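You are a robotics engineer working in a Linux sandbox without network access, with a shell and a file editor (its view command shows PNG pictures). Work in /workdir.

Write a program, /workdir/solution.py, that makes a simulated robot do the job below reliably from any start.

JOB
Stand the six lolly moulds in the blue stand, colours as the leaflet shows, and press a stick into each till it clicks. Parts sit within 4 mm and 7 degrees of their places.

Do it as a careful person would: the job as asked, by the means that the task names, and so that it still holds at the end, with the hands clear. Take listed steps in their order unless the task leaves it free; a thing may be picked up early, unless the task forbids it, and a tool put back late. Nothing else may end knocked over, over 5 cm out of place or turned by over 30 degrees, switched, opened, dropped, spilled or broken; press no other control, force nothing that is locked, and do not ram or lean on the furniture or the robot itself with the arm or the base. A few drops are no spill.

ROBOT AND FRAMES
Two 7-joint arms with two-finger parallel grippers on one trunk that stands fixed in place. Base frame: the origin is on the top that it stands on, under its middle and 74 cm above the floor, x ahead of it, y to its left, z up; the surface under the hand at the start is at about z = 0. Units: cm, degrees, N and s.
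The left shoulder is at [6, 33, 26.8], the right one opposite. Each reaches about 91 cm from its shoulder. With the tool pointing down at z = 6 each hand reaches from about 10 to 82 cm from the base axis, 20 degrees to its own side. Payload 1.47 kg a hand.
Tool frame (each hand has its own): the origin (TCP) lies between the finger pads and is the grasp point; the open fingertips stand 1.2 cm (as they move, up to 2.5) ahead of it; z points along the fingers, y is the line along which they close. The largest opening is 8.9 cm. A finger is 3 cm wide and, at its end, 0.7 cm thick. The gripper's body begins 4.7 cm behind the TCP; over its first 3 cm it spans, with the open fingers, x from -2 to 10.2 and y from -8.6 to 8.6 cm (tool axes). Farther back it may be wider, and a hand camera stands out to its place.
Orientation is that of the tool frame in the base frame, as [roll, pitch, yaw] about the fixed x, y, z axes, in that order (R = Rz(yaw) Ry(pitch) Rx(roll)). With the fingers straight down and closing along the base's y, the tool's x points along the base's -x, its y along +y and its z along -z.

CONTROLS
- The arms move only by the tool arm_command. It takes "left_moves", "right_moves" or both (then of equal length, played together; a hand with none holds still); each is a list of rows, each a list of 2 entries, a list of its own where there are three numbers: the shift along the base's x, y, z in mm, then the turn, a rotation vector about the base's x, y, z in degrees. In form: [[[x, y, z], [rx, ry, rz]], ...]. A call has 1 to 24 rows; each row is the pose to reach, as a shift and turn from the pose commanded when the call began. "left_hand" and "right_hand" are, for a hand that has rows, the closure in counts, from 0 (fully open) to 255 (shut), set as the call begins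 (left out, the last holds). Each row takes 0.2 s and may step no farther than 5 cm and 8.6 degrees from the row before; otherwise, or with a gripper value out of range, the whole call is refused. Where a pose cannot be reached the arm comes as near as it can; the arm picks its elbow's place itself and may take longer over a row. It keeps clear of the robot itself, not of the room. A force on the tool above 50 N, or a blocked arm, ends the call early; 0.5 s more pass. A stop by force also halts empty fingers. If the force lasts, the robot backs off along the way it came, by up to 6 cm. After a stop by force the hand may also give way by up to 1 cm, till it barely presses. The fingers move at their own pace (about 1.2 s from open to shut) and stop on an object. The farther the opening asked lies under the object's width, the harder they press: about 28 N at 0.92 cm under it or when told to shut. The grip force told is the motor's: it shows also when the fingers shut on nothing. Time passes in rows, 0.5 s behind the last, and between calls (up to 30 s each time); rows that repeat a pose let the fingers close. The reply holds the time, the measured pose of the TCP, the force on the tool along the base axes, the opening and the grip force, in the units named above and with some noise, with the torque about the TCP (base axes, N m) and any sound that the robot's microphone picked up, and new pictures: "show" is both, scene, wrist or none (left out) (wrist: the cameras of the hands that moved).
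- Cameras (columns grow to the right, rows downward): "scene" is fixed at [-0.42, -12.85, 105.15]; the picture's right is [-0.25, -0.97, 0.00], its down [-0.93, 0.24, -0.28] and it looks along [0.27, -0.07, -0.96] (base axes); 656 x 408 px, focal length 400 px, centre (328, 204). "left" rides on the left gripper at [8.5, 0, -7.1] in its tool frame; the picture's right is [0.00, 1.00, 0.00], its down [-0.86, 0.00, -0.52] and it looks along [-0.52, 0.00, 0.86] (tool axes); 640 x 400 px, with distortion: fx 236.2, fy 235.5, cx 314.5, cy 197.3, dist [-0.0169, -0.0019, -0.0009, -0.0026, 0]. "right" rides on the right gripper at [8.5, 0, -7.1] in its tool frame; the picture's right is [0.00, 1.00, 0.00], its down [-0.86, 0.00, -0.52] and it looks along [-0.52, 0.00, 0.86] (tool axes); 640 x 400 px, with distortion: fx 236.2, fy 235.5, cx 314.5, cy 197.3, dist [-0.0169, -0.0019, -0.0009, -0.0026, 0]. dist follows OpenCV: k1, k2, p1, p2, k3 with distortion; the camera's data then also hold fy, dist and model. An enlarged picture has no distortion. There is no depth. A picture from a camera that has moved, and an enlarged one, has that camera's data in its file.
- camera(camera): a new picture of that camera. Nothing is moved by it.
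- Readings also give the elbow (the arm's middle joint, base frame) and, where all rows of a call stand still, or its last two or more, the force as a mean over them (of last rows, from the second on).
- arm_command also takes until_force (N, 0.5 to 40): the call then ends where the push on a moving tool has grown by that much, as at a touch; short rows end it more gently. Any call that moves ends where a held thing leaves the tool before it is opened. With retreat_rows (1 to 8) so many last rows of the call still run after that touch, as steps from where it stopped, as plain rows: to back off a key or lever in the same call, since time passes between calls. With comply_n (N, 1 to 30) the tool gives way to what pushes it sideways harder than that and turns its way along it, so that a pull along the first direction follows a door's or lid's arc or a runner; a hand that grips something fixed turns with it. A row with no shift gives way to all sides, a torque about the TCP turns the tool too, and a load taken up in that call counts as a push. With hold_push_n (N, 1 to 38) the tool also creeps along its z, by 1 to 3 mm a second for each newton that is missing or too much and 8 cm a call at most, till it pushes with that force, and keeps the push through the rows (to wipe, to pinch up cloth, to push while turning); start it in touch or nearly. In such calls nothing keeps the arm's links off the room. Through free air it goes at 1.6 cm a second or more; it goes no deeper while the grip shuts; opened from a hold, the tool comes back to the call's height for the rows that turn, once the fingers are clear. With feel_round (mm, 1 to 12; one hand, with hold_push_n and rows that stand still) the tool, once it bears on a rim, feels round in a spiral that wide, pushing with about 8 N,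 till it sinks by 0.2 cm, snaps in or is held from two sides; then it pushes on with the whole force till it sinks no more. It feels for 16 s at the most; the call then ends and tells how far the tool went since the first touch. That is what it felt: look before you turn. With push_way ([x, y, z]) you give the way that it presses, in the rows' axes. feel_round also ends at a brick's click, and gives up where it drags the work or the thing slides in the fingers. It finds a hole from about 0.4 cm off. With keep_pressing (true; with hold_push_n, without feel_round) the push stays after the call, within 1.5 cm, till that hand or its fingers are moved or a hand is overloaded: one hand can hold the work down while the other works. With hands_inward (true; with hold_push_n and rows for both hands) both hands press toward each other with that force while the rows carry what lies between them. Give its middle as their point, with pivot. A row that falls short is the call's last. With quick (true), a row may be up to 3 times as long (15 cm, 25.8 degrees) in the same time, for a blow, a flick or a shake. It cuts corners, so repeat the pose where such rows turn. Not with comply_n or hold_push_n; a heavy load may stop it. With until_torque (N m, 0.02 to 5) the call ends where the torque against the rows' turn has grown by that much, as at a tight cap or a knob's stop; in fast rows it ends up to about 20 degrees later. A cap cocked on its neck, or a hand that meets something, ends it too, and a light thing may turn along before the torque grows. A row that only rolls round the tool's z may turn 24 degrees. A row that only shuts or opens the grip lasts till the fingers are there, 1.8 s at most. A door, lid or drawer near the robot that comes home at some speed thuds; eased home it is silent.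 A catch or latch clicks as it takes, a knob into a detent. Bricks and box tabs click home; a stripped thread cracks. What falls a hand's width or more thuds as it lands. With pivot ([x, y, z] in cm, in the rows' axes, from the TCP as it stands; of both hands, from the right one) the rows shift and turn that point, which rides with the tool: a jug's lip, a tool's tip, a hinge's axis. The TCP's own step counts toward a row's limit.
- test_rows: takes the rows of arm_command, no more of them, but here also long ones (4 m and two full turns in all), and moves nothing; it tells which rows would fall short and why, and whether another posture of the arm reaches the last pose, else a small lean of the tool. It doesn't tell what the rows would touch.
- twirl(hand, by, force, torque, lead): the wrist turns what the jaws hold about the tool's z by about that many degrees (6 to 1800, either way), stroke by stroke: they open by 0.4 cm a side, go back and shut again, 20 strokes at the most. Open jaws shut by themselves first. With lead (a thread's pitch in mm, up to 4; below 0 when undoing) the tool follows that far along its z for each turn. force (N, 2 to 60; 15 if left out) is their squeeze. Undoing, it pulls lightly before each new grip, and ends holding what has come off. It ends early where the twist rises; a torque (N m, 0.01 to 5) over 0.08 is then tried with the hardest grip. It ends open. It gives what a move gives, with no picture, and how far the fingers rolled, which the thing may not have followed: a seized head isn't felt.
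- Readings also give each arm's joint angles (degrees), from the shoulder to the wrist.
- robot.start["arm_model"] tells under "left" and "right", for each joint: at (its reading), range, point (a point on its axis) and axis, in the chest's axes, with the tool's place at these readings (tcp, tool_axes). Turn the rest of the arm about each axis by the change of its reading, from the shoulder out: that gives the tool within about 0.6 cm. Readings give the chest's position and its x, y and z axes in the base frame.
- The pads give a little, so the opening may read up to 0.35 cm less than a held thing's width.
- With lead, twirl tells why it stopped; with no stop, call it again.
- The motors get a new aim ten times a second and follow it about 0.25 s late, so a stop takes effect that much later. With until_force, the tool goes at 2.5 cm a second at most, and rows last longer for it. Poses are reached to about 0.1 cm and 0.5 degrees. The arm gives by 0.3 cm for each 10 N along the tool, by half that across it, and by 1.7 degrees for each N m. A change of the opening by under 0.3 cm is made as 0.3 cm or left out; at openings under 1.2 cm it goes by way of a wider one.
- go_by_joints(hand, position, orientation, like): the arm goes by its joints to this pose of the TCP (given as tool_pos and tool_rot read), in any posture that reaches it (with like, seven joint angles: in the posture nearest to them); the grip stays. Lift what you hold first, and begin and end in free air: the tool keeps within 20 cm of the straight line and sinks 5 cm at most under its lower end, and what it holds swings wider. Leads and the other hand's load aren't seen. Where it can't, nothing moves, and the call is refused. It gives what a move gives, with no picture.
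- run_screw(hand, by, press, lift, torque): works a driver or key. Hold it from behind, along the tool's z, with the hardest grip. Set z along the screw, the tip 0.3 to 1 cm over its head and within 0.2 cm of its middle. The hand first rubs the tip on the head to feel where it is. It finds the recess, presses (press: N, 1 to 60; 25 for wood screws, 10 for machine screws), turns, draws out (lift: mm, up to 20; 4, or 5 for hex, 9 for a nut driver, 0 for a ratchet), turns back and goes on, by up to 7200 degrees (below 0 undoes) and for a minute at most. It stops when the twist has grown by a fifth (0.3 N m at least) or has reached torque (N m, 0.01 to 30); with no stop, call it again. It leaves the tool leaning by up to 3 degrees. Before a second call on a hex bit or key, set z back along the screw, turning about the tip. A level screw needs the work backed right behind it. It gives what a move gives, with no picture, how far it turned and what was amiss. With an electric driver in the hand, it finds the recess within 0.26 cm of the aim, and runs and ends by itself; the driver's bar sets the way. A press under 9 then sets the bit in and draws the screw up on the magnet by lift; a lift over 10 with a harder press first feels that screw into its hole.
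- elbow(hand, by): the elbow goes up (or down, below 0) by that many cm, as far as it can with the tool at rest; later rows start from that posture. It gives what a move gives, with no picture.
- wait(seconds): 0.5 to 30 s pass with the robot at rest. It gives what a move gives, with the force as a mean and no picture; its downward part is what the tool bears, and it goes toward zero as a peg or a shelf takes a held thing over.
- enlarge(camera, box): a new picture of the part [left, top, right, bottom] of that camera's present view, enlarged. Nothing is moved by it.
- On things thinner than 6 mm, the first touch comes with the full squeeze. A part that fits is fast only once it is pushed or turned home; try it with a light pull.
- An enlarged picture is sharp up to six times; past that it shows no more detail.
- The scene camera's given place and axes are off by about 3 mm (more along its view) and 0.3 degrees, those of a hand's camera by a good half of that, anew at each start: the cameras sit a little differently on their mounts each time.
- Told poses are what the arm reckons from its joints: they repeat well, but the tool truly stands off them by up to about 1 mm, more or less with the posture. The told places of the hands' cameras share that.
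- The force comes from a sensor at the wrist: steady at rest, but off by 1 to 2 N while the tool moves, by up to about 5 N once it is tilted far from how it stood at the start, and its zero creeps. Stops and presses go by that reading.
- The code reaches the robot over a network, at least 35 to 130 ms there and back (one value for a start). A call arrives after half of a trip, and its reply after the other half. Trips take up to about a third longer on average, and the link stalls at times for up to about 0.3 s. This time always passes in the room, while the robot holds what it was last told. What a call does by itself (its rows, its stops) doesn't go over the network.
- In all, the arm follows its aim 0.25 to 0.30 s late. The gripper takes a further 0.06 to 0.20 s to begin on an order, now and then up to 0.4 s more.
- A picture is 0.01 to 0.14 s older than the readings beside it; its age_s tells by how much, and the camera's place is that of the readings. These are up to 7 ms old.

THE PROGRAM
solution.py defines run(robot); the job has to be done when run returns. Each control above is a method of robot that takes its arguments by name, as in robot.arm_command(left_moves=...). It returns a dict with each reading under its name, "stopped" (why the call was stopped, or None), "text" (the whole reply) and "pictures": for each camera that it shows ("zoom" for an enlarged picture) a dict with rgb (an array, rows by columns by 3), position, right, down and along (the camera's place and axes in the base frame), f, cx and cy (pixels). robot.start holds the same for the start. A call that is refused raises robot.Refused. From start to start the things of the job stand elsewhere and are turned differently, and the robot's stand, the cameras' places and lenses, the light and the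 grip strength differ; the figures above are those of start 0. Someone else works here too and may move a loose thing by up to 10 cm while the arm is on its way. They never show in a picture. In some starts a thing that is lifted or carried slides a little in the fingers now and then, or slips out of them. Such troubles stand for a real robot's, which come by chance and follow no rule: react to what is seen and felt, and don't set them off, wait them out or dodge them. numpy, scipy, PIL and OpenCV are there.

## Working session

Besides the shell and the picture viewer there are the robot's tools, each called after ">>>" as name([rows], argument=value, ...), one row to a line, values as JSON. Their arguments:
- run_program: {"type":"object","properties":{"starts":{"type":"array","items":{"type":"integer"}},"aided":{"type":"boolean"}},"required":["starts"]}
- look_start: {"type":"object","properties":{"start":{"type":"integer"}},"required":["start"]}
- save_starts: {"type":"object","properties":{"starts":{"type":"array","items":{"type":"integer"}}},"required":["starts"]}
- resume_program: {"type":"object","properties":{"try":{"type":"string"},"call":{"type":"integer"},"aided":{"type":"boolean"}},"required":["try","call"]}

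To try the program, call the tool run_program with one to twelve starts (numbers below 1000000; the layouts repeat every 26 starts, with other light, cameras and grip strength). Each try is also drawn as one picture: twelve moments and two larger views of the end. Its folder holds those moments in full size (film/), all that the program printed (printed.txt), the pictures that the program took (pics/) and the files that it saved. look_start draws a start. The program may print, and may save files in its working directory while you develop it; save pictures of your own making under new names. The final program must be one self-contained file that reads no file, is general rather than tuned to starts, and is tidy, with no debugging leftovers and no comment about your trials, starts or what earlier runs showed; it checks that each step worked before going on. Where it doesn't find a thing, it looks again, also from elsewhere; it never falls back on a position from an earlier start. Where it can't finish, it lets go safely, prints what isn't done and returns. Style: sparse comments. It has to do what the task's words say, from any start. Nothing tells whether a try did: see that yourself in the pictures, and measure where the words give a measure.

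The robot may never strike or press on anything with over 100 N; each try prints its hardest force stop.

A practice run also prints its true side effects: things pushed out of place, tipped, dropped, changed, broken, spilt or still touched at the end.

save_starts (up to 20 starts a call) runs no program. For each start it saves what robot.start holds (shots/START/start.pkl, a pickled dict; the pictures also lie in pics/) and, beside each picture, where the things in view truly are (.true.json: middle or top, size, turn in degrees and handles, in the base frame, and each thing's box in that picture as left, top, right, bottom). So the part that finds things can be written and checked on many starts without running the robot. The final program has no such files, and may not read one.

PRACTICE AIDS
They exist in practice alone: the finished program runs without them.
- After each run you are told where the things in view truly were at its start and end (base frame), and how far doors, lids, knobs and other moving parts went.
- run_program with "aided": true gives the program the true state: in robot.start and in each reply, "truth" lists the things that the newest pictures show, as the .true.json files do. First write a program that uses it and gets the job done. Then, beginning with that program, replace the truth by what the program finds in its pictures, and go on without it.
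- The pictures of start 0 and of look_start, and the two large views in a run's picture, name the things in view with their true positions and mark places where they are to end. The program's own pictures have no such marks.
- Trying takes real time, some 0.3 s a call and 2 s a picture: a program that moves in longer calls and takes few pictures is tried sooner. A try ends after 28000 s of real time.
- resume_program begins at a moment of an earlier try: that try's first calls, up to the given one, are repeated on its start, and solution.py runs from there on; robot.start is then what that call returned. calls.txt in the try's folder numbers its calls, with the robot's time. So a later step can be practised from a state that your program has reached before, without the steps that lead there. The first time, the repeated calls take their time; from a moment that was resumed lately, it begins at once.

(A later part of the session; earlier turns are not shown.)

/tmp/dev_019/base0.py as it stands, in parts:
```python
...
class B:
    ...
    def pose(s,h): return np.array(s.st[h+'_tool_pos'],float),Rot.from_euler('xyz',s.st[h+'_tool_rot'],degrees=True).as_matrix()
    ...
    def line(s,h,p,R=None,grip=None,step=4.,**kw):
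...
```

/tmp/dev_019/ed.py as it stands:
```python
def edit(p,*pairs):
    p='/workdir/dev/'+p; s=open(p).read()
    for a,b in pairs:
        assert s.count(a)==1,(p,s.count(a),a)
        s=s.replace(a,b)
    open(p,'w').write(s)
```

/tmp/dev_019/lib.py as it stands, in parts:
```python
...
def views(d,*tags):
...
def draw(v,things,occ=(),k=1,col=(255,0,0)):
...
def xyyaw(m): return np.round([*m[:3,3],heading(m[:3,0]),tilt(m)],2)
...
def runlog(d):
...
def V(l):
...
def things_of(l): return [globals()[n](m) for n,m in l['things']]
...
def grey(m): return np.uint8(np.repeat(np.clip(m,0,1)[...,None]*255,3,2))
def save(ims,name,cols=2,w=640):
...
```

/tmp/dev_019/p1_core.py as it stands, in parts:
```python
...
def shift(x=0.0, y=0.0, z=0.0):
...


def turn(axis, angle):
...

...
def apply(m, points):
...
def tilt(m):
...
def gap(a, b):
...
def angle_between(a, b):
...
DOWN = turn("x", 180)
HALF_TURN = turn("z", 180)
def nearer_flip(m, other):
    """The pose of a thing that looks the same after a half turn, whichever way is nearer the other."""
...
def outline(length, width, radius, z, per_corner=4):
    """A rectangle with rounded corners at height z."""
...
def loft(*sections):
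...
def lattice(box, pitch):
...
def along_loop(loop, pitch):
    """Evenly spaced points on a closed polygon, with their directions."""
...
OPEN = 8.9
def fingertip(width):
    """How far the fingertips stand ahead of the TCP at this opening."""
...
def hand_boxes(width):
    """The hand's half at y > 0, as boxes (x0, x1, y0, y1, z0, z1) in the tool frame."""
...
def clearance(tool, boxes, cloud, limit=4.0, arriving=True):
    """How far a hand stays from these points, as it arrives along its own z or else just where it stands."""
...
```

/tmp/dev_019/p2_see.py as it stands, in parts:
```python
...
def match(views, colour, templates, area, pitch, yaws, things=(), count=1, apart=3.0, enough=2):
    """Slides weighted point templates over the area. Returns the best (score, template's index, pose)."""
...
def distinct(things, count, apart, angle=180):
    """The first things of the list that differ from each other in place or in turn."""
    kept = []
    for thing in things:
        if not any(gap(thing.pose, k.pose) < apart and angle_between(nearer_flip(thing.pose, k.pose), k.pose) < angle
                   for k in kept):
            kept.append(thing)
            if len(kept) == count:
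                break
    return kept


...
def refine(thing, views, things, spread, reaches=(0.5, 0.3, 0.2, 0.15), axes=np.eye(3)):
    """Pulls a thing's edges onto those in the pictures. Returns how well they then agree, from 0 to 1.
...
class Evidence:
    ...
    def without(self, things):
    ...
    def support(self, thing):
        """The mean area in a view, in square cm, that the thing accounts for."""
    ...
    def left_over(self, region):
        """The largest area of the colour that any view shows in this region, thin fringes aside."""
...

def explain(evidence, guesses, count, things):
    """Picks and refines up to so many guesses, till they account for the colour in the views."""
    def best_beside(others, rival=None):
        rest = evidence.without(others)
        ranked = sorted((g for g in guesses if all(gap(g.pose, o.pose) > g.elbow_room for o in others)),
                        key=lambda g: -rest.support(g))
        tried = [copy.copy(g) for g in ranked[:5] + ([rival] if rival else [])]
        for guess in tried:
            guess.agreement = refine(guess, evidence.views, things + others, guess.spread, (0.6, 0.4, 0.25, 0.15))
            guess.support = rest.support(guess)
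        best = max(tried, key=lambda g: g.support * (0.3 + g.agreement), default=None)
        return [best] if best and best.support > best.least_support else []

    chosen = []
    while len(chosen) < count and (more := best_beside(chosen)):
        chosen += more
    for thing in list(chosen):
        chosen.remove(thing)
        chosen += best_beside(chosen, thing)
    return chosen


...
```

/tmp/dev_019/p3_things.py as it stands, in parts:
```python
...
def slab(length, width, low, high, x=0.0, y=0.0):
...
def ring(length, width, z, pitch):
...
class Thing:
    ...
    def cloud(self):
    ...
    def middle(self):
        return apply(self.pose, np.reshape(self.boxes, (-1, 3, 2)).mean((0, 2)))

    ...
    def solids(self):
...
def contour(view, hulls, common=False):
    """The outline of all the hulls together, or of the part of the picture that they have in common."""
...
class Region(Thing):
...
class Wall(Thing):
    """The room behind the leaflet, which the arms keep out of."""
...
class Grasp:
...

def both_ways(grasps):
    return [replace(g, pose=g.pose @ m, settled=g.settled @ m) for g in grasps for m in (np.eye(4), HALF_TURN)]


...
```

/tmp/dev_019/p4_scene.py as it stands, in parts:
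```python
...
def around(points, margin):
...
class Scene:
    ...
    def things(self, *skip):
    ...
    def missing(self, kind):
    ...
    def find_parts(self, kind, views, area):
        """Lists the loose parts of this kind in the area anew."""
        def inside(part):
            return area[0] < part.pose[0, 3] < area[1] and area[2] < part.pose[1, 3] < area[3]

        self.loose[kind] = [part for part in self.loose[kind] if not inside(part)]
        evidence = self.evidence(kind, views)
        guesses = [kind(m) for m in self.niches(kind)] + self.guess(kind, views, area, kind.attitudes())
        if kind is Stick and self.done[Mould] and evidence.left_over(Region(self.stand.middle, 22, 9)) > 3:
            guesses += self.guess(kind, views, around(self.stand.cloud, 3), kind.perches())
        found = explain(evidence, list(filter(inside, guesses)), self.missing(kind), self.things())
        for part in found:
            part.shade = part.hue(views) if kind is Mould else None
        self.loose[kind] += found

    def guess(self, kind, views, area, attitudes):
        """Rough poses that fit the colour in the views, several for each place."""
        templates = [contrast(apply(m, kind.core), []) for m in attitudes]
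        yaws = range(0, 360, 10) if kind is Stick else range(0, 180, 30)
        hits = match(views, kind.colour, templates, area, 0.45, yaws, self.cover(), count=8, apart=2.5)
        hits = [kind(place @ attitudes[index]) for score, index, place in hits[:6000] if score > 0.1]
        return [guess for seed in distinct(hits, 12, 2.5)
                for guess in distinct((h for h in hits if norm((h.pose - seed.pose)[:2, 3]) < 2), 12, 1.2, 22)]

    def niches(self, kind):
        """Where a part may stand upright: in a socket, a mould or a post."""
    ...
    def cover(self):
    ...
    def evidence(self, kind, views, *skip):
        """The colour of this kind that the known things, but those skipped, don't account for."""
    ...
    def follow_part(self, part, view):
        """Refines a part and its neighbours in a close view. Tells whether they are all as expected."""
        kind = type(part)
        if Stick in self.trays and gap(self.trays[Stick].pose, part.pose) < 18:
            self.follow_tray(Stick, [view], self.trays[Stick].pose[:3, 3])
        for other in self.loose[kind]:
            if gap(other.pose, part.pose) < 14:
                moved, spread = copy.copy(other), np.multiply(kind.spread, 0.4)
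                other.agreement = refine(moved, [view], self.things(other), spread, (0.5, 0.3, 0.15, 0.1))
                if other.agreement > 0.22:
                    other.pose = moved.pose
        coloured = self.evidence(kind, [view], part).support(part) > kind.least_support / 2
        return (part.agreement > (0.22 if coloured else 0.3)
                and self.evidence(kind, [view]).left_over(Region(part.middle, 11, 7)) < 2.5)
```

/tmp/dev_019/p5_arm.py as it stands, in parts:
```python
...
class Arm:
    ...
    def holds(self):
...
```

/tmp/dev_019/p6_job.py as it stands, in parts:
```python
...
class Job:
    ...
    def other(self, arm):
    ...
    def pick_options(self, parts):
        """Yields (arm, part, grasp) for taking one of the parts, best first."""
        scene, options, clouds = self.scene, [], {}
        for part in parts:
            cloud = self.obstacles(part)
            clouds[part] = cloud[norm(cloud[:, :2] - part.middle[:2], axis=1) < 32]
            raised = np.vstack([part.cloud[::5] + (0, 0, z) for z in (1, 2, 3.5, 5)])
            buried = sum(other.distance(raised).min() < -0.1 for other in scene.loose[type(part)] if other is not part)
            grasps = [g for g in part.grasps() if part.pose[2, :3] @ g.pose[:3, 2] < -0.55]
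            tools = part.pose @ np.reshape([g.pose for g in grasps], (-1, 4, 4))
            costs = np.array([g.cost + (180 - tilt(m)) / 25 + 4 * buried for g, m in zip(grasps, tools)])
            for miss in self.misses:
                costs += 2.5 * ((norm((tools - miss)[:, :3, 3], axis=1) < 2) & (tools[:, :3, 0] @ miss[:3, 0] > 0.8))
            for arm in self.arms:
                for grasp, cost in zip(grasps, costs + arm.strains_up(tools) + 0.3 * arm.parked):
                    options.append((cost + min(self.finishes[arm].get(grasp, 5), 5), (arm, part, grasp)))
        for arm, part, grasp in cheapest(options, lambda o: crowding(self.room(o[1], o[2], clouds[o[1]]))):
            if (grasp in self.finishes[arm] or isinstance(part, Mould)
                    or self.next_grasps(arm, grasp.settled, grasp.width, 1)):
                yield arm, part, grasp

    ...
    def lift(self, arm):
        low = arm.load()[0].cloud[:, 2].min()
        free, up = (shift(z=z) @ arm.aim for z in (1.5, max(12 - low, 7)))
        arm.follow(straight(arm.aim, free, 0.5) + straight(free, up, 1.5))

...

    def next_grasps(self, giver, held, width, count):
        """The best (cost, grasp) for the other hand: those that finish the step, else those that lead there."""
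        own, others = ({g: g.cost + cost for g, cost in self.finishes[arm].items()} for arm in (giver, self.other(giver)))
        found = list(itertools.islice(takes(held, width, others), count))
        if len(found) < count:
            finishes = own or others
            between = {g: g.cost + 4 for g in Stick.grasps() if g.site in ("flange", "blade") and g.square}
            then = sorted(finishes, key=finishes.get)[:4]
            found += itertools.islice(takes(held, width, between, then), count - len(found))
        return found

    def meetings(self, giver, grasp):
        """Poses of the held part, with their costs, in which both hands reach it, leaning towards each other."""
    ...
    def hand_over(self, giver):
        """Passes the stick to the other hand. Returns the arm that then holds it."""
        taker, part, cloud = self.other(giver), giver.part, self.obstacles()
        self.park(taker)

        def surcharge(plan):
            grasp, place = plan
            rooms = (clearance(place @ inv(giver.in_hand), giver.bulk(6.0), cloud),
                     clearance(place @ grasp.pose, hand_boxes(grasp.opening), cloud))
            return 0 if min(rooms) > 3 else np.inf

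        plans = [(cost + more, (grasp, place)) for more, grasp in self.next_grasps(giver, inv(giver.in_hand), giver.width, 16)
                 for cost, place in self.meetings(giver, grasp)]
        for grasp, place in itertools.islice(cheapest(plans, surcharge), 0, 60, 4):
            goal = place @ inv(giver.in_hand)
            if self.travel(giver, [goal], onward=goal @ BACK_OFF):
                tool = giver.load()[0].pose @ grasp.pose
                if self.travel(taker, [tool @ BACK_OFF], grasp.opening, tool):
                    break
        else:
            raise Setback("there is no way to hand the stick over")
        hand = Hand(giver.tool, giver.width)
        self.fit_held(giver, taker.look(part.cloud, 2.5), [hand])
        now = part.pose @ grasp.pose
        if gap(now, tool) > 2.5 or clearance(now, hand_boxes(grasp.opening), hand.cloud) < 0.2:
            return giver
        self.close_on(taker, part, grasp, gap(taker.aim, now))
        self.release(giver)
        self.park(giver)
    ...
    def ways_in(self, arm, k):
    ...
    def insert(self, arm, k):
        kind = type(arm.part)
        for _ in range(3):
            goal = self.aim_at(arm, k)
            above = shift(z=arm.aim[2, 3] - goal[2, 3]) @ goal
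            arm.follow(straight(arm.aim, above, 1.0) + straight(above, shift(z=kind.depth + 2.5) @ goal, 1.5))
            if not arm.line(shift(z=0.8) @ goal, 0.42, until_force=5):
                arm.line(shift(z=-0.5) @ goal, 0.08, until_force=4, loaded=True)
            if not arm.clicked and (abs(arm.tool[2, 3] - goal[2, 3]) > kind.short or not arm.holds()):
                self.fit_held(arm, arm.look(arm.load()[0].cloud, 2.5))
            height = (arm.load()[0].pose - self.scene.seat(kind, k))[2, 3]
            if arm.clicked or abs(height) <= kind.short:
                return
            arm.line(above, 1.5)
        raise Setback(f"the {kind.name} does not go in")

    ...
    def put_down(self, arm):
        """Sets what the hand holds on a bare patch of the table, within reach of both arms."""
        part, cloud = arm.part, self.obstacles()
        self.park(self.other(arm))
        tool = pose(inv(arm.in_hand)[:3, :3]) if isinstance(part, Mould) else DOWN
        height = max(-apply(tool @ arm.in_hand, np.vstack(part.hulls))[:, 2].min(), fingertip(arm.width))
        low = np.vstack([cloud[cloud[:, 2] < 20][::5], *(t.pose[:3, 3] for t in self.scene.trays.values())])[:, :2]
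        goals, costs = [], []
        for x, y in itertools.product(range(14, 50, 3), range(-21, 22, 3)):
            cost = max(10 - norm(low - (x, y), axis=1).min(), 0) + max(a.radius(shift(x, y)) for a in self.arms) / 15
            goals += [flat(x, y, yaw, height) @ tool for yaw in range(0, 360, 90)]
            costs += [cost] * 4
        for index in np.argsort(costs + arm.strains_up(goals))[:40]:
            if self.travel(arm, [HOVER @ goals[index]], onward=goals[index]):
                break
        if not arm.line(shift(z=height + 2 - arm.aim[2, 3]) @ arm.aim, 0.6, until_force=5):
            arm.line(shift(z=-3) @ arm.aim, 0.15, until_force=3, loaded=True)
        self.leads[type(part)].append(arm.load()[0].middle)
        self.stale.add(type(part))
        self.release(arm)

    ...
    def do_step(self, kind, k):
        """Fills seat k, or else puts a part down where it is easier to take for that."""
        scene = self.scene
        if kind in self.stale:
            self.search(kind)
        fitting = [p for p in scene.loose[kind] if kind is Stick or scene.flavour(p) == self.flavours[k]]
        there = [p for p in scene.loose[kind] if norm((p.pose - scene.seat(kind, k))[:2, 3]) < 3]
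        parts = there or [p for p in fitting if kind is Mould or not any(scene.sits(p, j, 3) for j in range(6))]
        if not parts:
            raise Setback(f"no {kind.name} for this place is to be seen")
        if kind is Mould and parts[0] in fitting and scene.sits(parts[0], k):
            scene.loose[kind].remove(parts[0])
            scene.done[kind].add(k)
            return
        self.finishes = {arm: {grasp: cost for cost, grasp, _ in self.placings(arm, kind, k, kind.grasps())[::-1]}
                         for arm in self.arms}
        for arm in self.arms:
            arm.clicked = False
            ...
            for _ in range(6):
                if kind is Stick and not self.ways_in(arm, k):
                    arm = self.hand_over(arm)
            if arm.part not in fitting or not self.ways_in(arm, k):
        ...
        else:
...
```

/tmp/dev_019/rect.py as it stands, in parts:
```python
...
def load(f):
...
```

View /workdir/viz/a.png

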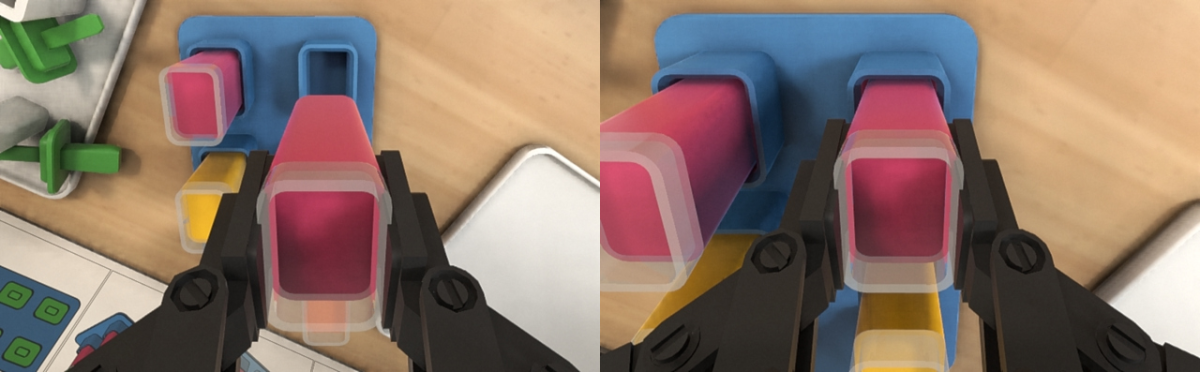

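```bash
cd /workdir && cat > /tmp/e1.py <<'E'
exec(open('dev/ed.py').read())
s=open('dev/p3_things.py').read()
head=s[:s.index('def both_ways(grasps):')]
head=head.replace('''        return apply(self.pose, np.reshape(self.boxes, (-1, 3, 2)).mean((0, 2)))''',
'''        return apply(self.pose, (np.min(self.boxes, 0)[::2] + np.max(self.boxes, 0)[1::2]) / 2)''')
tail='''class Part(Thing):
    """A thing to be put in place, where its z points up.

    Grasps at the "top" are fit for that. Those at its other sites serve to hand it over.
    """

    pitch = 0.35
    spread = (0.7, 0.7, 0.7, 15, 15, 15)

    def twins(self):
        """Other poses in which it would look much the same."""
        return []

    @classmethod
    def resting(cls, leans, spins, heights):
        turns = [turn("x", lean) @ turn("z", spin) for lean in leans for spin in (spins if lean % 180 else (0,))]
        return [shift(z=z - apply(m, np.vstack(cls.hulls))[:, 2].min()) @ m for m in turns for z in heights]

    @classmethod
    def side_grasps(cls):
        own = cls(np.eye(4)).cloud
        for site, yaw, width, along, half_x, half_z, cost in cls.sites:
            patch = lattice((-half_x, half_x, 0, 0, -half_z, half_z), 0.4)
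            tip, shut = fingertip(width), hand_boxes(width + 0.5)
            for angle, depth, aside in itertools.product(range(0, 360, 15), cls.depths, cls.asides):
                m = turn("y", angle) @ shift(aside, 0, depth - tip)
                local = apply(inv(m), patch)
                bite = np.minimum(1.5 - np.abs(local[:, 0]), tip - local[:, 2]).max()
                m = shift(z=along) @ turn("z", yaw) @ m
                if bite < 0.55 or clearance(m, shut, own) < 0.2:
                    continue
                for askew, play in ((0, 1.7), (0, 1.0)) + ((20, 1.7), (-20, 1.7)) * (cost < 0.3):
                    if clearance(turn("z", askew) @ m, hand_boxes(width + play), own) > 0.25:
                        total = cost + max(1.2 - bite, 0) + 0.2 * abs(aside) + 0.3 * max(0.5 - depth, 0)
                        total += abs(askew) / 30 + (1.7 - play) / 2
                        yield Grasp(turn("z", askew) @ m, m, site, width, width + play, total, not askew)

    @classmethod
    @cache
    def grasps(cls):
        return [replace(g, pose=g.pose @ m, settled=g.settled @ m)
                for g in (*cls.top_grasps(), *cls.side_grasps()) for m in (np.eye(4), HALF_TURN)]


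class Mould(Part):
    """Its origin is under its foot. The filling shows through the wall and through the opening."""

    name, colour, outlined, opacity = "mould", "fruit", "vivid", 0.15
    boxes = [slab(4.4, 2.4, 5.5, 8), slab(3.7, 3.1, 5.5, 8), slab(4.1, 2.8, 0, 5.5)]
    hulls = [loft((3.8, 2.5, 0.5, 0.15), (4.3, 3.0, 0.6, 7.05))]
    window = [outline(3.75, 2.45, 0.35, z) for z in (7.35, 8)]
    core = np.vstack([lattice(slab(2.6, 1.4, 6.3, 6.3), 0.7), lattice(slab(2, 1, 1.8, 4.8), 1.5)])
    elbow_room, least_support = 2.6, 3.0
    seat, depth, short, pinch = np.eye(4), 6.0, 0.3, 0.5
    sides = [(-70, 22), (0, 0), (70, 22)]
    # name, turn that brings the closing line onto y, width, height, half sizes of the patch, cost
    sites = [("body", yaw, width + z / 13, z, half, 0.6, 0.3 + abs(z - 3.6) / 6)
             for yaw, width, half in ((0, 2.65, 1.7), (90, 3.95, 1.1)) for z in (1.8, 3.6, 5.4)]
    depths, asides = (-1.0, -0.2, 0.5, 1.0), (0,)

    @property
    def upright(self):
        return tilt(self.pose) < 5

    @property
    def spread(self):
        return (0.7, 0.7, 0.3, 0.3, 0.3, 20) if self.upright else Part.spread

    def twins(self):
        turns = [] if self.upright else [turn("x", 180), turn("z", 90), turn("x", 180) @ turn("z", 90)]
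        poses = [self.pose @ shift(z=3.6) @ m @ shift(z=-3.6) for m in turns]
        return [Mould(m) for m in poses if tilt(m) < 135]

    def hue(self, views):
        z = 7.3 if tilt(self.pose) < 45 else 4
        return hue(views, apply(self.pose, lattice(slab(1.6, 0.8, z, z), 0.4)))

    def contours(self, view):
        return super().contours(view) + contour(view, [apply(self.pose, w) for w in self.window], common=True)

    @classmethod
    def attitudes(cls):
        return cls.resting([0], [0], [0.4]) + cls.resting((25, 50, 70, 88, 102), (0, 90), [0.4])

    @classmethod
    def perches(cls):
        return cls.resting(range(0, 121, 20), (0, 45, 90, 135), (0.6, 2.1, 3.6, 6, 8.8))

    @staticmethod
    def top_grasps():
        for (yaw, width), lean, aside, high, play in itertools.product(
                ((0, 3.1), (90, 4.4)), (0, 12, -12, 22, -22), (0, 0.7, -0.7), (0, 0.9, 1.8), (1.8, 1.0)):
            m = turn("z", yaw) @ shift(aside, 0, 6.0 + high) @ turn("y", lean) @ shift(z=1.2) @ DOWN
            cost = yaw / 200 + abs(lean) / 30 + abs(aside) + 0.5 * high + (1.8 - play) / 2
            yield Grasp(m, m, "top", width, width + play, cost)


class Stick(Part):
    """Its origin is under the flange, with z towards the handle."""

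    name, colour, outlined, opacity = "stick", "green", "green", 0.7
    boxes = [slab(2.2, 1.2, 1.8, 4.25), slab(1.8, 1.2, 0.4, 1.8), slab(5, 2.7, 0, 0.4), slab(4, 3.7, 0, 0.4),
             slab(3.6, 2.3, -0.7, 0), slab(1.15, 0.3, -5.95, -0.7)]
    hulls = [loft((1.6, 1.2, 0.3, 0.4), (2.2, 1.2, 0.3, 3.4), (1.8, 1.15, 0.3, 4.2)),
             loft((5, 3.7, 0.8, 0), (5, 3.7, 0.8, 0.4)),
             loft((3.6, 2.3, 0.35, 0), (3.6, 2.3, 0.35, -0.35), (3.25, 1.95, 0.3, -0.7)),
             loft((1.15, 0.3, 0.02, -0.7), (1.15, 0.3, 0.02, -5.5), (0.7, 0.3, 0.02, -5.95))]
    core = np.vstack([lattice(slab(1, 0, 1.2, 3.8), 1), ring(4.2, 2.9, 0.1, 1), lattice(slab(0, 0, -5.4, -0.5), 0.5)])
    elbow_room, least_support = 1.5, 4.0
    seat, depth, short, pinch = shift(z=7.95), 6.0, 0.6, OPEN
    sides = [(-120, 26), (0, 0), (0, 26), (120, 26)]
    sites = [("handle", 0, 1.2, 2.9, 0.6, 0.8, 0.0), ("handle", 90, 2.2, 3.3, 0.3, 0.2, 0.2),
             ("flange", 0, 3.7, 0.2, 1.5, 0.1, 0.4), ("flange", 90, 5.0, 0.2, 0.9, 0.1, 0.4),
             ("blade", 0, 0.3, -3.8, 0.4, 1.2, 0.0), ("blade", 90, 1.15, -3.8, 0.1, 1.2, 0.8)]
    depths, asides = (-0.2, 0.5, 1.0, 1.7), (0, 0.9, -0.9, 1.7, -1.7)

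    def creases(self, view):
        """The ends of the handle's top, which show how far off a stick is that the camera's own hand holds."""
        points, ways = along_loop(outline(1.8, 1.15, 0.3, 4.2), 0.12)
        ends = (np.abs(ways[:, 1]) > 0.9) & (6 < apply(inv(self.pose), view.eye)[2] < 14)
        return [(apply(self.pose, points[ends]), ways[ends] @ self.pose[:3, :3].T)]

    @classmethod
    def attitudes(cls):
        return [shift(z=6.9)] + cls.resting((30, 50, 61, 72, 81, 90, 100, 109, 118), (0, 45, 90, 135), (0.25, 1.1))

    @classmethod
    def perches(cls):
        return cls.resting(range(0, 181, 20), (0, 60, 120), np.arange(0.6, 10, 1.1))

    @staticmethod
    def top_grasps():
        for (yaw, width), lean, high in itertools.product(((0, 1.2), (90, 2.2)), (0, 12, -12, 22, -22), (0, 0.8)):
            m = turn("z", yaw) @ shift(z=1.9 + abs(lean) / 45 + high) @ turn("y", lean) @ shift(z=1.3) @ DOWN
            yield Grasp(m, m, "top", width, width + 1.6, yaw / 150 + abs(lean) / 20 + high)
'''
open('dev/p3_things.py','w').write(head+tail)
edit('p2_see.py',
('''        if not any(gap(thing.pose, k.pose) < apart and angle_between(nearer_flip(thing.pose, k.pose), k.pose) < angle
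                   for k in kept):
            kept.append(thing)
            if len(kept) == count:
                break
    return kept''',
'''        middle = thing.middle
        if not any(norm(middle - at) < apart and angle_between(nearer_flip(thing.pose, k.pose), k.pose) < angle
                   for k, at in kept):
            kept.append((thing, middle))
            if len(kept) == count:
                break
    return [thing for thing, _ in kept]'''),
('''all(gap(g.pose, o.pose) > g.elbow_room for o in others))''','''all(norm(g.middle - o.middle) > g.elbow_room for o in others))'''),
('''ranked[:5] + ([rival] if rival else [])]''','''ranked[:5] + ([rival, *rival.twins()] if rival else [])]'''))
edit('p4_scene.py',
('''        if kind is Stick and self.done[Mould] and evidence.left_over(Region(self.stand.middle, 22, 9)) > 3:''',
'''        if evidence.left_over(Region(self.stand.middle, 22, 9)) > 3 and (self.done[Mould] or self.hues is not None):'''),
('''        yaws = range(0, 360, 10) if kind is Stick else range(0, 180, 30)
        hits = match(views, kind.colour, templates, area, 0.45, yaws, self.cover(), count=8, apart=2.5)
        hits = [kind(place @ attitudes[index]) for score, index, place in hits[:6000] if score > 0.1]
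        return [guess for seed in distinct(hits, 12, 2.5)
                for guess in distinct((h for h in hits if norm((h.pose - seed.pose)[:2, 3]) < 2), 12, 1.2, 22)]''',
'''        hits = match(views, kind.colour, templates, area, 0.45, range(0, 360, 10), self.cover(), count=8, apart=2.5)
        hits = [kind(place @ attitudes[index]) for score, index, place in hits[:6000] if score > 0.1]
        middles = np.reshape([hit.middle for hit in hits], (-1, 3))
        return [guess for seed in distinct(hits, 12, 2.5) for guess in
                distinct(itertools.compress(hits, norm((middles - seed.middle)[:, :2], axis=1) < 2), 12, 1.2, 22)]'''),
('''np.multiply(kind.spread, 0.4)''','''np.multiply(other.spread, 0.4)'''))
E
python /tmp/e1.py && cat > /tmp/m1.py <<'E'
exec(open('/workdir/dev/lib.py').read())
def scene_of(l):
    sc=Scene()
    for t in things_of(l):
        if isinstance(t,Leaflet): sc.leaflet=t; sc.fixed+=[t,Wall(t.pose)]
        elif isinstance(t,Stand): sc.stand=t
        elif isinstance(t,StickTray): sc.trays[Stick]=t
        elif isinstance(t,Tray): sc.trays[Mould]=t
    for t in things_of(l):
        if isinstance(t,Part):
            k=[k for k in range(6) if gap(sc.seat(type(t),k),t.pose)<1e-3]
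            (sc.done[type(t)].add(k[0]) if k else sc.loose[type(t)].append(t))
    return sc
if __name__=='__main__':
  ims=[]
  for d,ns in (('019_start15',(84,87,90)),('019_start15',(96,99,102)),('019_start20',(96,99,102)),('019_start20',(110,113,116))):
    L=runlog(d); vs=[V(L[n]) for n in ns]; sc=scene_of(L[ns[-1]]); t0=time.time()
    sc.find_parts(Mould,vs,(10,53,-22,19)); print(d,time.time()-t0)
    for p in sc.loose[Mould]:
        tw=p.twins()
        for g in tw: g.agreement=refine(g,vs,sc.things(p),g.spread,(0.6,0.4,0.25,0.15))
        ev=sc.evidence(Mould,vs,p)
        print(xyyaw(p.pose),p.middle,'s%.1f q%.2f'%(p.support,p.agreement),'%.0f'%p.shade,['s%.1f q%.2f'%(ev.support(g),g.agreement) for g in tw])
    ims.append(draw(vs[1],sc.loose[Mould],sc.things(),2))
  save(ims,'a',2,700)
E
python /tmp/m1.py
```

```text
019_start15 6.313616752624512
[ 33.65  -7.48   1.9  -77.02  87.94] [29.75 -8.38  2.04] s28.1 q0.44 58 ['s27.4 q0.37', 's27.6 q0.39', 's26.5 q0.34']
[ 25.62 -10.21   3.08 -82.48  99.19] [ 21.71 -10.76   2.44] s24.2 q0.43 81 ['s23.2 q0.33', 's19.6 q0.26', 's21.5 q0.29']
[39.69  6.67  0.66 91.83  0.14] [39.69  6.67  4.66] s14.3 q0.35 -23 []
[30.11 -1.19  0.55 92.56  0.08] [30.12 -1.2   4.55] s11.9 q0.37 -24 []
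[40.44 -8.29  0.69 90.79  1.1 ] [40.41 -8.22  4.69] s10.4 q0.34 81 []
019_start15 6.594230890274048
[ 33.64  -7.5    1.91 -77.12  88.54] [29.74 -8.39  2.02] s28.4 q0.48 58 ['s27.9 q0.39', 's27.9 q0.41', 's26.5 q0.31']
[ 25.56 -10.21   3.09 -82.35  99.87] [ 21.66 -10.77   2.4 ] s23.3 q0.45 81 ['s22.3 q0.32', 's19.1 q0.27', 's19.1 q0.29']
[39.77  6.72  0.51 93.54  0.06] [39.77  6.72  4.51] s16.0 q0.43 -23 []
[30.12 -1.2   0.62 92.85  0.05] [30.11 -1.2   4.62] s11.2 q0.39 -24 []
[40.41 -8.24  0.59 93.48  0.27] [40.41 -8.22  4.59] s10.8 q0.40 81 []
019_start20 5.700040340423584
[  34.19  -13.3     1.66 -171.43   88.38] [33.59 -9.35  1.78] s27.5 q0.45 57 ['s27.1 q0.33', 's21.9 q0.30', 's23.3 q0.31']
[ 41.72   4.84   0.5  132.71   0.22] [41.71  4.84  4.5 ] s18.0 q0.45 -20 []
[ 44.01 -11.08   0.49  90.36   0.1 ] [ 44.   -11.08   4.49] s12.4 q0.43 80 []
[19.47  6.08  0.02 30.69  0.03] [19.47  6.08  4.02] s12.5 q0.31 -16 []
019_start20 6.4289515018463135
[  34.18  -13.22    1.74 -171.52   87.86] [33.59 -9.26  1.89] s27.0 q0.44 57 ['s26.6 q0.35', 's22.1 q0.32', 's23.0 q0.31']
[ 41.7    4.89   0.51 133.38   0.1 ] [41.7   4.89  4.51] s16.7 q0.40 -20 []
[ 14.24   4.5   -0.58 118.36  68.57] [17.65  6.    0.89] s15.2 q0.13 -11 ['s15.7 q0.11', 's14.4 q0.14', 's14.2 q0.12']
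[20.96 -1.52  0.05 31.85  0.07] [20.96 -1.52  4.05] s12.9 q0.37 79 []
[ 44.03 -11.13   0.51  90.24   0.85] [ 44.01 -11.08   4.51] s10.7 q0.44 79 []
```

```bash
cd /workdir && grep -A6 -E "^#(102|116) found" runs/019_start20/log.txt; cat > /tmp/v1.py <<'E'
exec(open('/tmp/m1.py').read().split("if __name__")[0])
L=runlog('019_start20')
vs=[V(L[n]) for n in (96,99,102,110,113,116)]
save([np.uint8(v.rgb) for v in vs]+[grey(v.maps['fruit']) for v in vs],'a',3,460)
E
python /tmp/v1.py
```

```text
#102 found mould [  7.46  56.06 -31.62  18.08] 
     (41.72 4.84 0.51 y133 t0.1) s17.3 q0.44 -20.478819 
     (33.98 -9.02 -0.65 y97 t0.1) s16.1 q0.13 56.417324 
     (44.01 -11.08 0.47 y90 t0.1) s12.0 q0.42 79.929794 
     (19.49 6.06 0.06 y30 t0.0) s12.1 q0.31 -16.078922 
     (20.96 -1.53 0.10 y33 t0.0) s8.9 q0.30 81.053825
#107 follow mould False (33.98 -9.02 -0.65 y97 t0.1)  sup 15.9 left 1.8 Mo0.13 Mo0.46
--
#116 found mould [  7.49  56.02 -23.05  18.06] 
     (33.48 -8.47 0.01 y68 t0.1) s15.8 q0.11 56.225365 
     (41.70 4.89 0.52 y133 t0.1) s16.1 q0.40 -20.42603 
     (19.43 6.10 0.04 y28 t0.1) s15.1 q0.29 -18.128578 
     (20.96 -1.52 0.06 y32 t0.1) s12.5 q0.38 79.004776 
     (44.01 -11.06 0.49 y90 t0.2) s10.3 q0.43 79.28582
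#122 follow mould False (33.48 -8.47 0.01 y68 t0.1)  sup 11.3 left 11.6 Mo0.07 Mo0.54
```

View /workdir/viz/a.png

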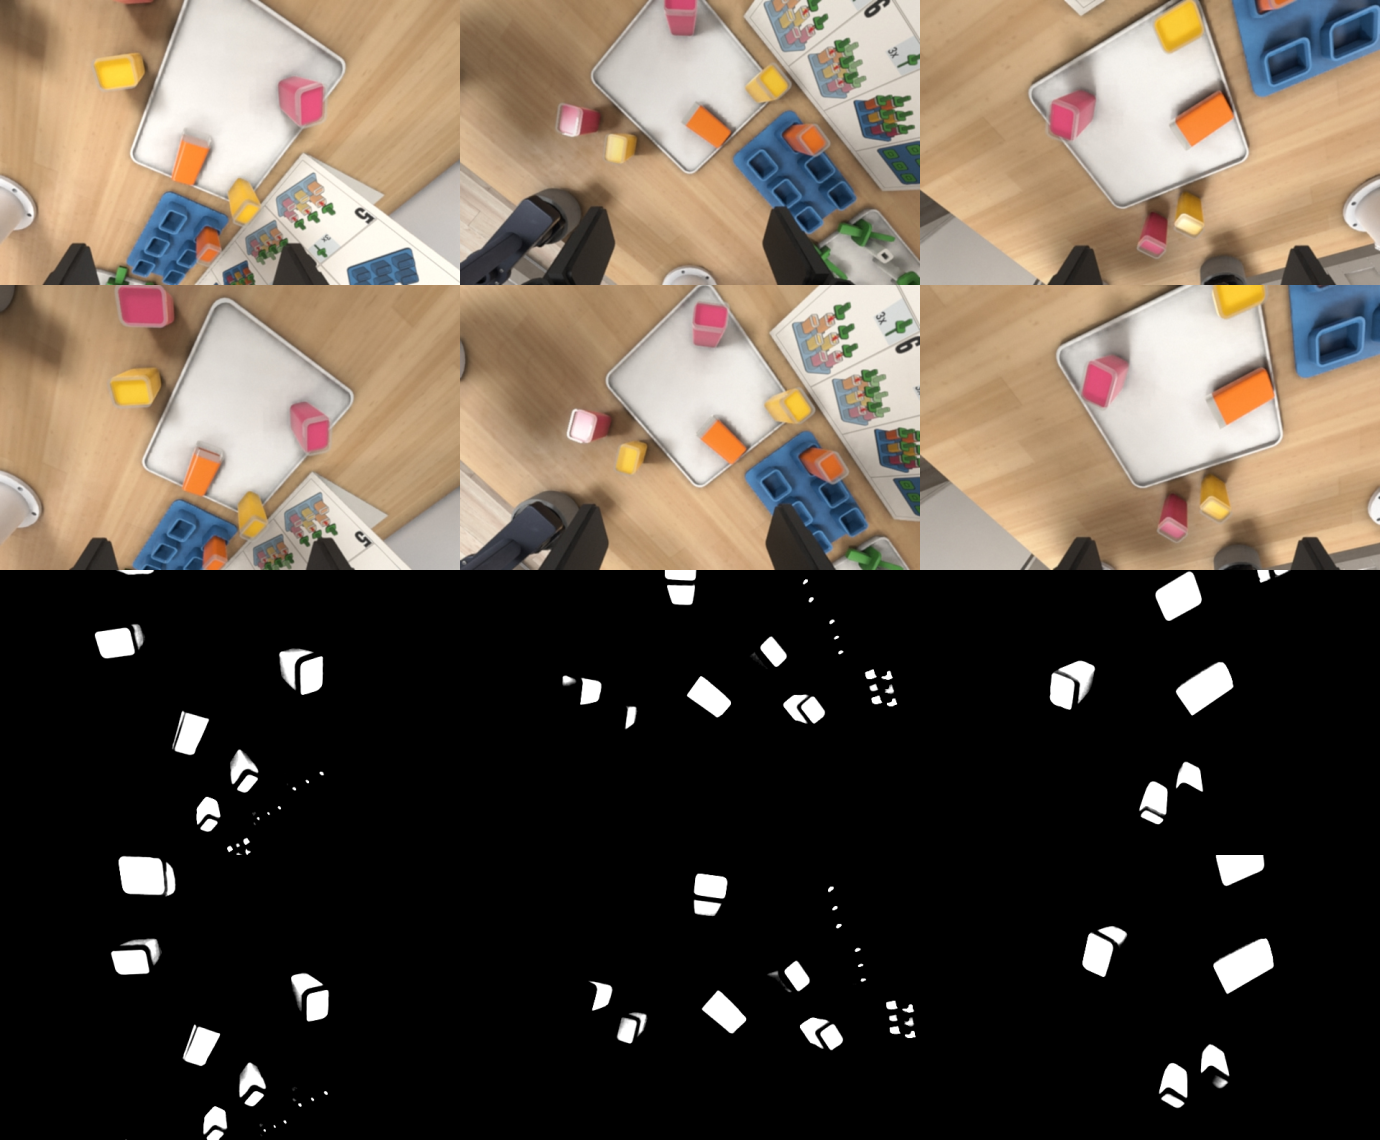

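```bash
cd /workdir && cat > /tmp/e1.py <<'E'
exec(open('dev/ed.py').read())
edit('p2_see.py',
('''def explain(evidence, guesses, count, things):
    """Picks and refines up to so many guesses, till they account for the colour in the views."""
    def best_beside(others, rival=None):
        rest = evidence.without(others)
        ranked = sorted((g for g in guesses if all(norm(g.middle - o.middle) > g.elbow_room for o in others)),
                        key=lambda g: -rest.support(g))
        tried = [copy.copy(g) for g in ranked[:5] + ([rival, *rival.twins()] if rival else [])]
        for guess in tried:
            guess.agreement = refine(guess, evidence.views, things + others, guess.spread, (0.6, 0.4, 0.25, 0.15))
            guess.support = rest.support(guess)
        best = max(tried, key=lambda g: g.support * (0.3 + g.agreement), default=None)
''','''def explain(evidence, families, count, things):
    """Picks and refines up to so many guesses from these families, till they account for the colour in the views."""
    def best_beside(others, rival=None):
        rest, tried = evidence.without(others), [rival, *rival.twins()] if rival else []
        for family in families:
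            free = (g for g in family if all(norm(g.middle - o.middle) > g.elbow_room for o in others))
            tried += [g for g in heapq.nlargest(5, free, key=rest.support) if rest.support(g) > g.least_support / 4]
        tried = [copy.copy(g) for g in tried]
        for guess in tried:
            guess.agreement = refine(guess, evidence.views, things + others, guess.spread, (0.6, 0.4, 0.25, 0.15))
            guess.support = rest.support(guess) * (guess.lowest > -0.7)
        best = max(tried, key=lambda g: g.support * (0.1 + g.agreement), default=None)
'''))
edit('p3_things.py',
('''    def twins(self):
        """Other poses''','''    @property
    def lowest(self):
        return np.vstack(self.solids())[:, 2].min()

    def twins(self):
        """Other poses'''),
('''        return cls.resting([0], [0], [0.4]) + cls.resting((25, 50, 70, 88, 102), (0, 90), [0.4])''',
'''        return [cls.resting([0], [0], [0.4]), cls.resting((25, 50, 70, 88, 102), (0, 90), [0.4])]'''),
('''        return [shift(z=6.9)] + cls.resting((30, 50, 61, 72, 81, 90, 100, 109, 118), (0, 45, 90, 135), (0.25, 1.1))''',
'''        return [[shift(z=6.9)] + cls.resting((30, 50, 61, 72, 81, 90, 100, 109, 118), (0, 45, 90, 135), (0.25, 1.1))]'''))
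edit('p4_scene.py',
('''        guesses = [kind(m) for m in self.niches(kind)] + self.guess(kind, views, area, kind.attitudes())
''','''        families = [self.guess(kind, views, area, attitudes) for attitudes in kind.attitudes()]
        families[0] += [kind(m) for m in self.niches(kind)]
'''),
('''            guesses += self.guess(kind, views, around(self.stand.cloud, 3), kind.perches())
        found = explain(evidence, list(filter(inside, guesses)), self.missing(kind), self.things())''',
'''            families.append(self.guess(kind, views, around(self.stand.cloud, 3), kind.perches()))
        found = explain(evidence, [list(filter(inside, f)) for f in families], self.missing(kind), self.things())'''))
edit('p6_job.py',
('''            if (grasp in self.finishes[arm] or isinstance(part, Mould)
                    or self.next_grasps(arm, grasp.settled, grasp.width, 1)):''',
'''            if (grasp in self.finishes[arm] or part.stands_from(grasp)
                    or self.next_grasps(arm, type(part), grasp.settled, grasp.width, 1)):'''),
('''        low = arm.load()[0].cloud[:, 2].min()
        free, up = (shift(z=z) @ arm.aim for z in (1.5, max(12 - low, 7)))''',
'''        free, up = (shift(z=z) @ arm.aim for z in (1.5, max(12 - arm.load()[0].lowest, 7)))'''),
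('''    def next_grasps(self, giver, held, width, count):''','''    def next_grasps(self, giver, kind, held, width, count):'''),
('''for g in Stick.grasps() if g.site in ("flange", "blade") and g.square}''','''for g in kind.grasps() if g.site not in ("top", "handle") and g.square}'''),
('''        """Passes the stick to the other hand. Returns the arm that then holds it."""''','''        """Passes the part to the other hand. Returns the arm that then holds it."""'''),
('''        plans = [(cost + more, (grasp, place)) for more, grasp in self.next_grasps(giver, inv(giver.in_hand), giver.width, 16)
                 for cost, place in self.meetings(giver, grasp)]''',
'''        grasps = self.next_grasps(giver, type(part), inv(giver.in_hand), giver.width, 16)
        plans = [(cost + more, (grasp, place)) for more, grasp in grasps for cost, place in self.meetings(giver, grasp)]'''),
('''"there is no way to hand the stick over"''','''f"there is no way to hand the {part.name} over"'''),
('''                arm.line(shift(z=-0.5) @ goal, 0.08, until_force=4, loaded=True)''','''                arm.line(shift(z=-0.8) @ goal, 0.08, until_force=4, loaded=True)'''),
('''            if arm.clicked or abs(height) <= kind.short:''','''            if arm.clicked or -0.7 < height < kind.short:'''),
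('''        tool = pose(inv(arm.in_hand)[:3, :3]) if isinstance(part, Mould) else DOWN''','''        tool = pose(inv(arm.in_hand)[:3, :3]) if part.stands_from(arm.grasp) else DOWN'''),
('''        there = [p for p in scene.loose[kind] if norm((p.pose - scene.seat(kind, k))[:2, 3]) < 3]''',
'''        there = [p for p in scene.loose[kind] if norm((p.cloud - scene.seat(kind, k)[:3, 3])[:, :2], axis=1).min() < 2.5]'''),
('''                if kind is Stick and not self.ways_in(arm, k):
                    arm = self.hand_over(arm)''','''                if not arm.part.stands_from(arm.grasp) and not self.ways_in(arm, k):
                    arm = self.hand_over(arm)'''))
edit('p3_things.py',
('''    def twins(self):
        """Other poses in which it would look much the same."""
        return []
''','''    def twins(self):
        """Other poses in which it would look much the same."""
        return []

    def stands_from(self, grasp):
        """Whether a hand that holds it so can stand it on the table."""
        return False
'''),
('''    def hue(self, views):
        z =''','''    def stands_from(self, grasp):
        return grasp.site == "top"

    def hue(self, views):
        z ='''))
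E
python /tmp/e1.py && python /tmp/m1.py && python - <<'E'
exec(open('/workdir/dev/lib.py').read())
print(Counter(g.site for g in Mould.grasps()),Counter(g.site for g in Stick.grasps()))
E
```

```text
019_start15 10.269668817520142
[ 33.65  -7.48   1.9  -77.02  87.94] [29.75 -8.38  2.04] s28.1 q0.44 58 ['s27.4 q0.37', 's27.6 q0.39', 's26.7 q0.34']
[ 25.62 -10.21   3.08 -82.48  99.19] [ 21.71 -10.76   2.44] s24.2 q0.43 81 ['s23.2 q0.33', 's19.6 q0.26', 's21.5 q0.29']
[39.75  6.69  0.68 92.49  0.75] [39.8   6.68  4.68] s14.2 q0.35 -23 []
[30.11 -1.17  0.6  92.89  0.26] [30.12 -1.19  4.6 ] s11.8 q0.38 -24 []
[40.44 -8.29  0.69 90.79  1.1 ] [40.41 -8.22  4.69] s10.4 q0.34 81 []
019_start15 10.548082828521729
[ 33.64  -7.5    1.91 -77.12  88.54] [29.74 -8.39  2.02] s28.4 q0.48 58 ['s27.9 q0.39', 's27.9 q0.41', 's26.5 q0.31']
[ 25.56 -10.21   3.09 -82.35  99.87] [ 21.66 -10.77   2.4 ] s23.3 q0.45 81 ['s22.3 q0.32', 's19.1 q0.27', 's19.1 q0.29']
[39.77  6.72  0.51 93.53  0.06] [39.77  6.72  4.51] s16.1 q0.43 -23 []
[30.12 -1.2   0.63 92.94  0.07] [30.11 -1.2   4.63] s11.2 q0.39 -24 []
[40.41 -8.27  0.59 93.09  0.58] [40.41 -8.23  4.59] s10.8 q0.41 81 []
019_start20 9.41279935836792
[  34.19  -13.3     1.66 -171.43   88.38] [33.59 -9.35  1.78] s27.5 q0.45 57 ['s27.1 q0.33', 's21.9 q0.30', 's23.3 q0.31']
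[ 41.72   4.84   0.5  132.71   0.22] [41.71  4.84  4.5 ] s18.0 q0.45 -20 []
[ 44.   -11.07   0.5   90.38   0.08] [ 44.   -11.08   4.5 ] s12.4 q0.42 80 []
[19.47  6.08  0.02 30.58  0.04] [19.47  6.08  4.02] s12.5 q0.31 -16 []
[20.96 -1.53  0.1  32.75  0.04] [20.96 -1.54  4.1 ] s9.2 q0.30 81 []
019_start20 9.969820737838745
[  34.18  -13.22    1.74 -171.52   87.86] [33.59 -9.26  1.89] s27.0 q0.44 57 ['s26.6 q0.35', 's22.1 q0.32', 's23.0 q0.31']
[ 41.71   4.88   0.53 133.51   0.15] [41.7   4.89  4.53] s16.7 q0.40 -20 []
[  19.43    6.1     0.05 -152.14    0.12] [19.43  6.09  4.05] s15.6 q0.28 -18 []
[20.96 -1.52  0.05 31.94  0.08] [20.96 -1.52  4.05] s12.9 q0.38 79 []
[ 44.03 -11.13   0.51  90.24   0.85] [ 44.01 -11.08   4.51] s10.7 q0.44 79 []
Counter({'body': 1264, 'top': 360}) Counter({'blade': 2344, 'handle': 2320, 'flange': 2176, 'top': 40})
```

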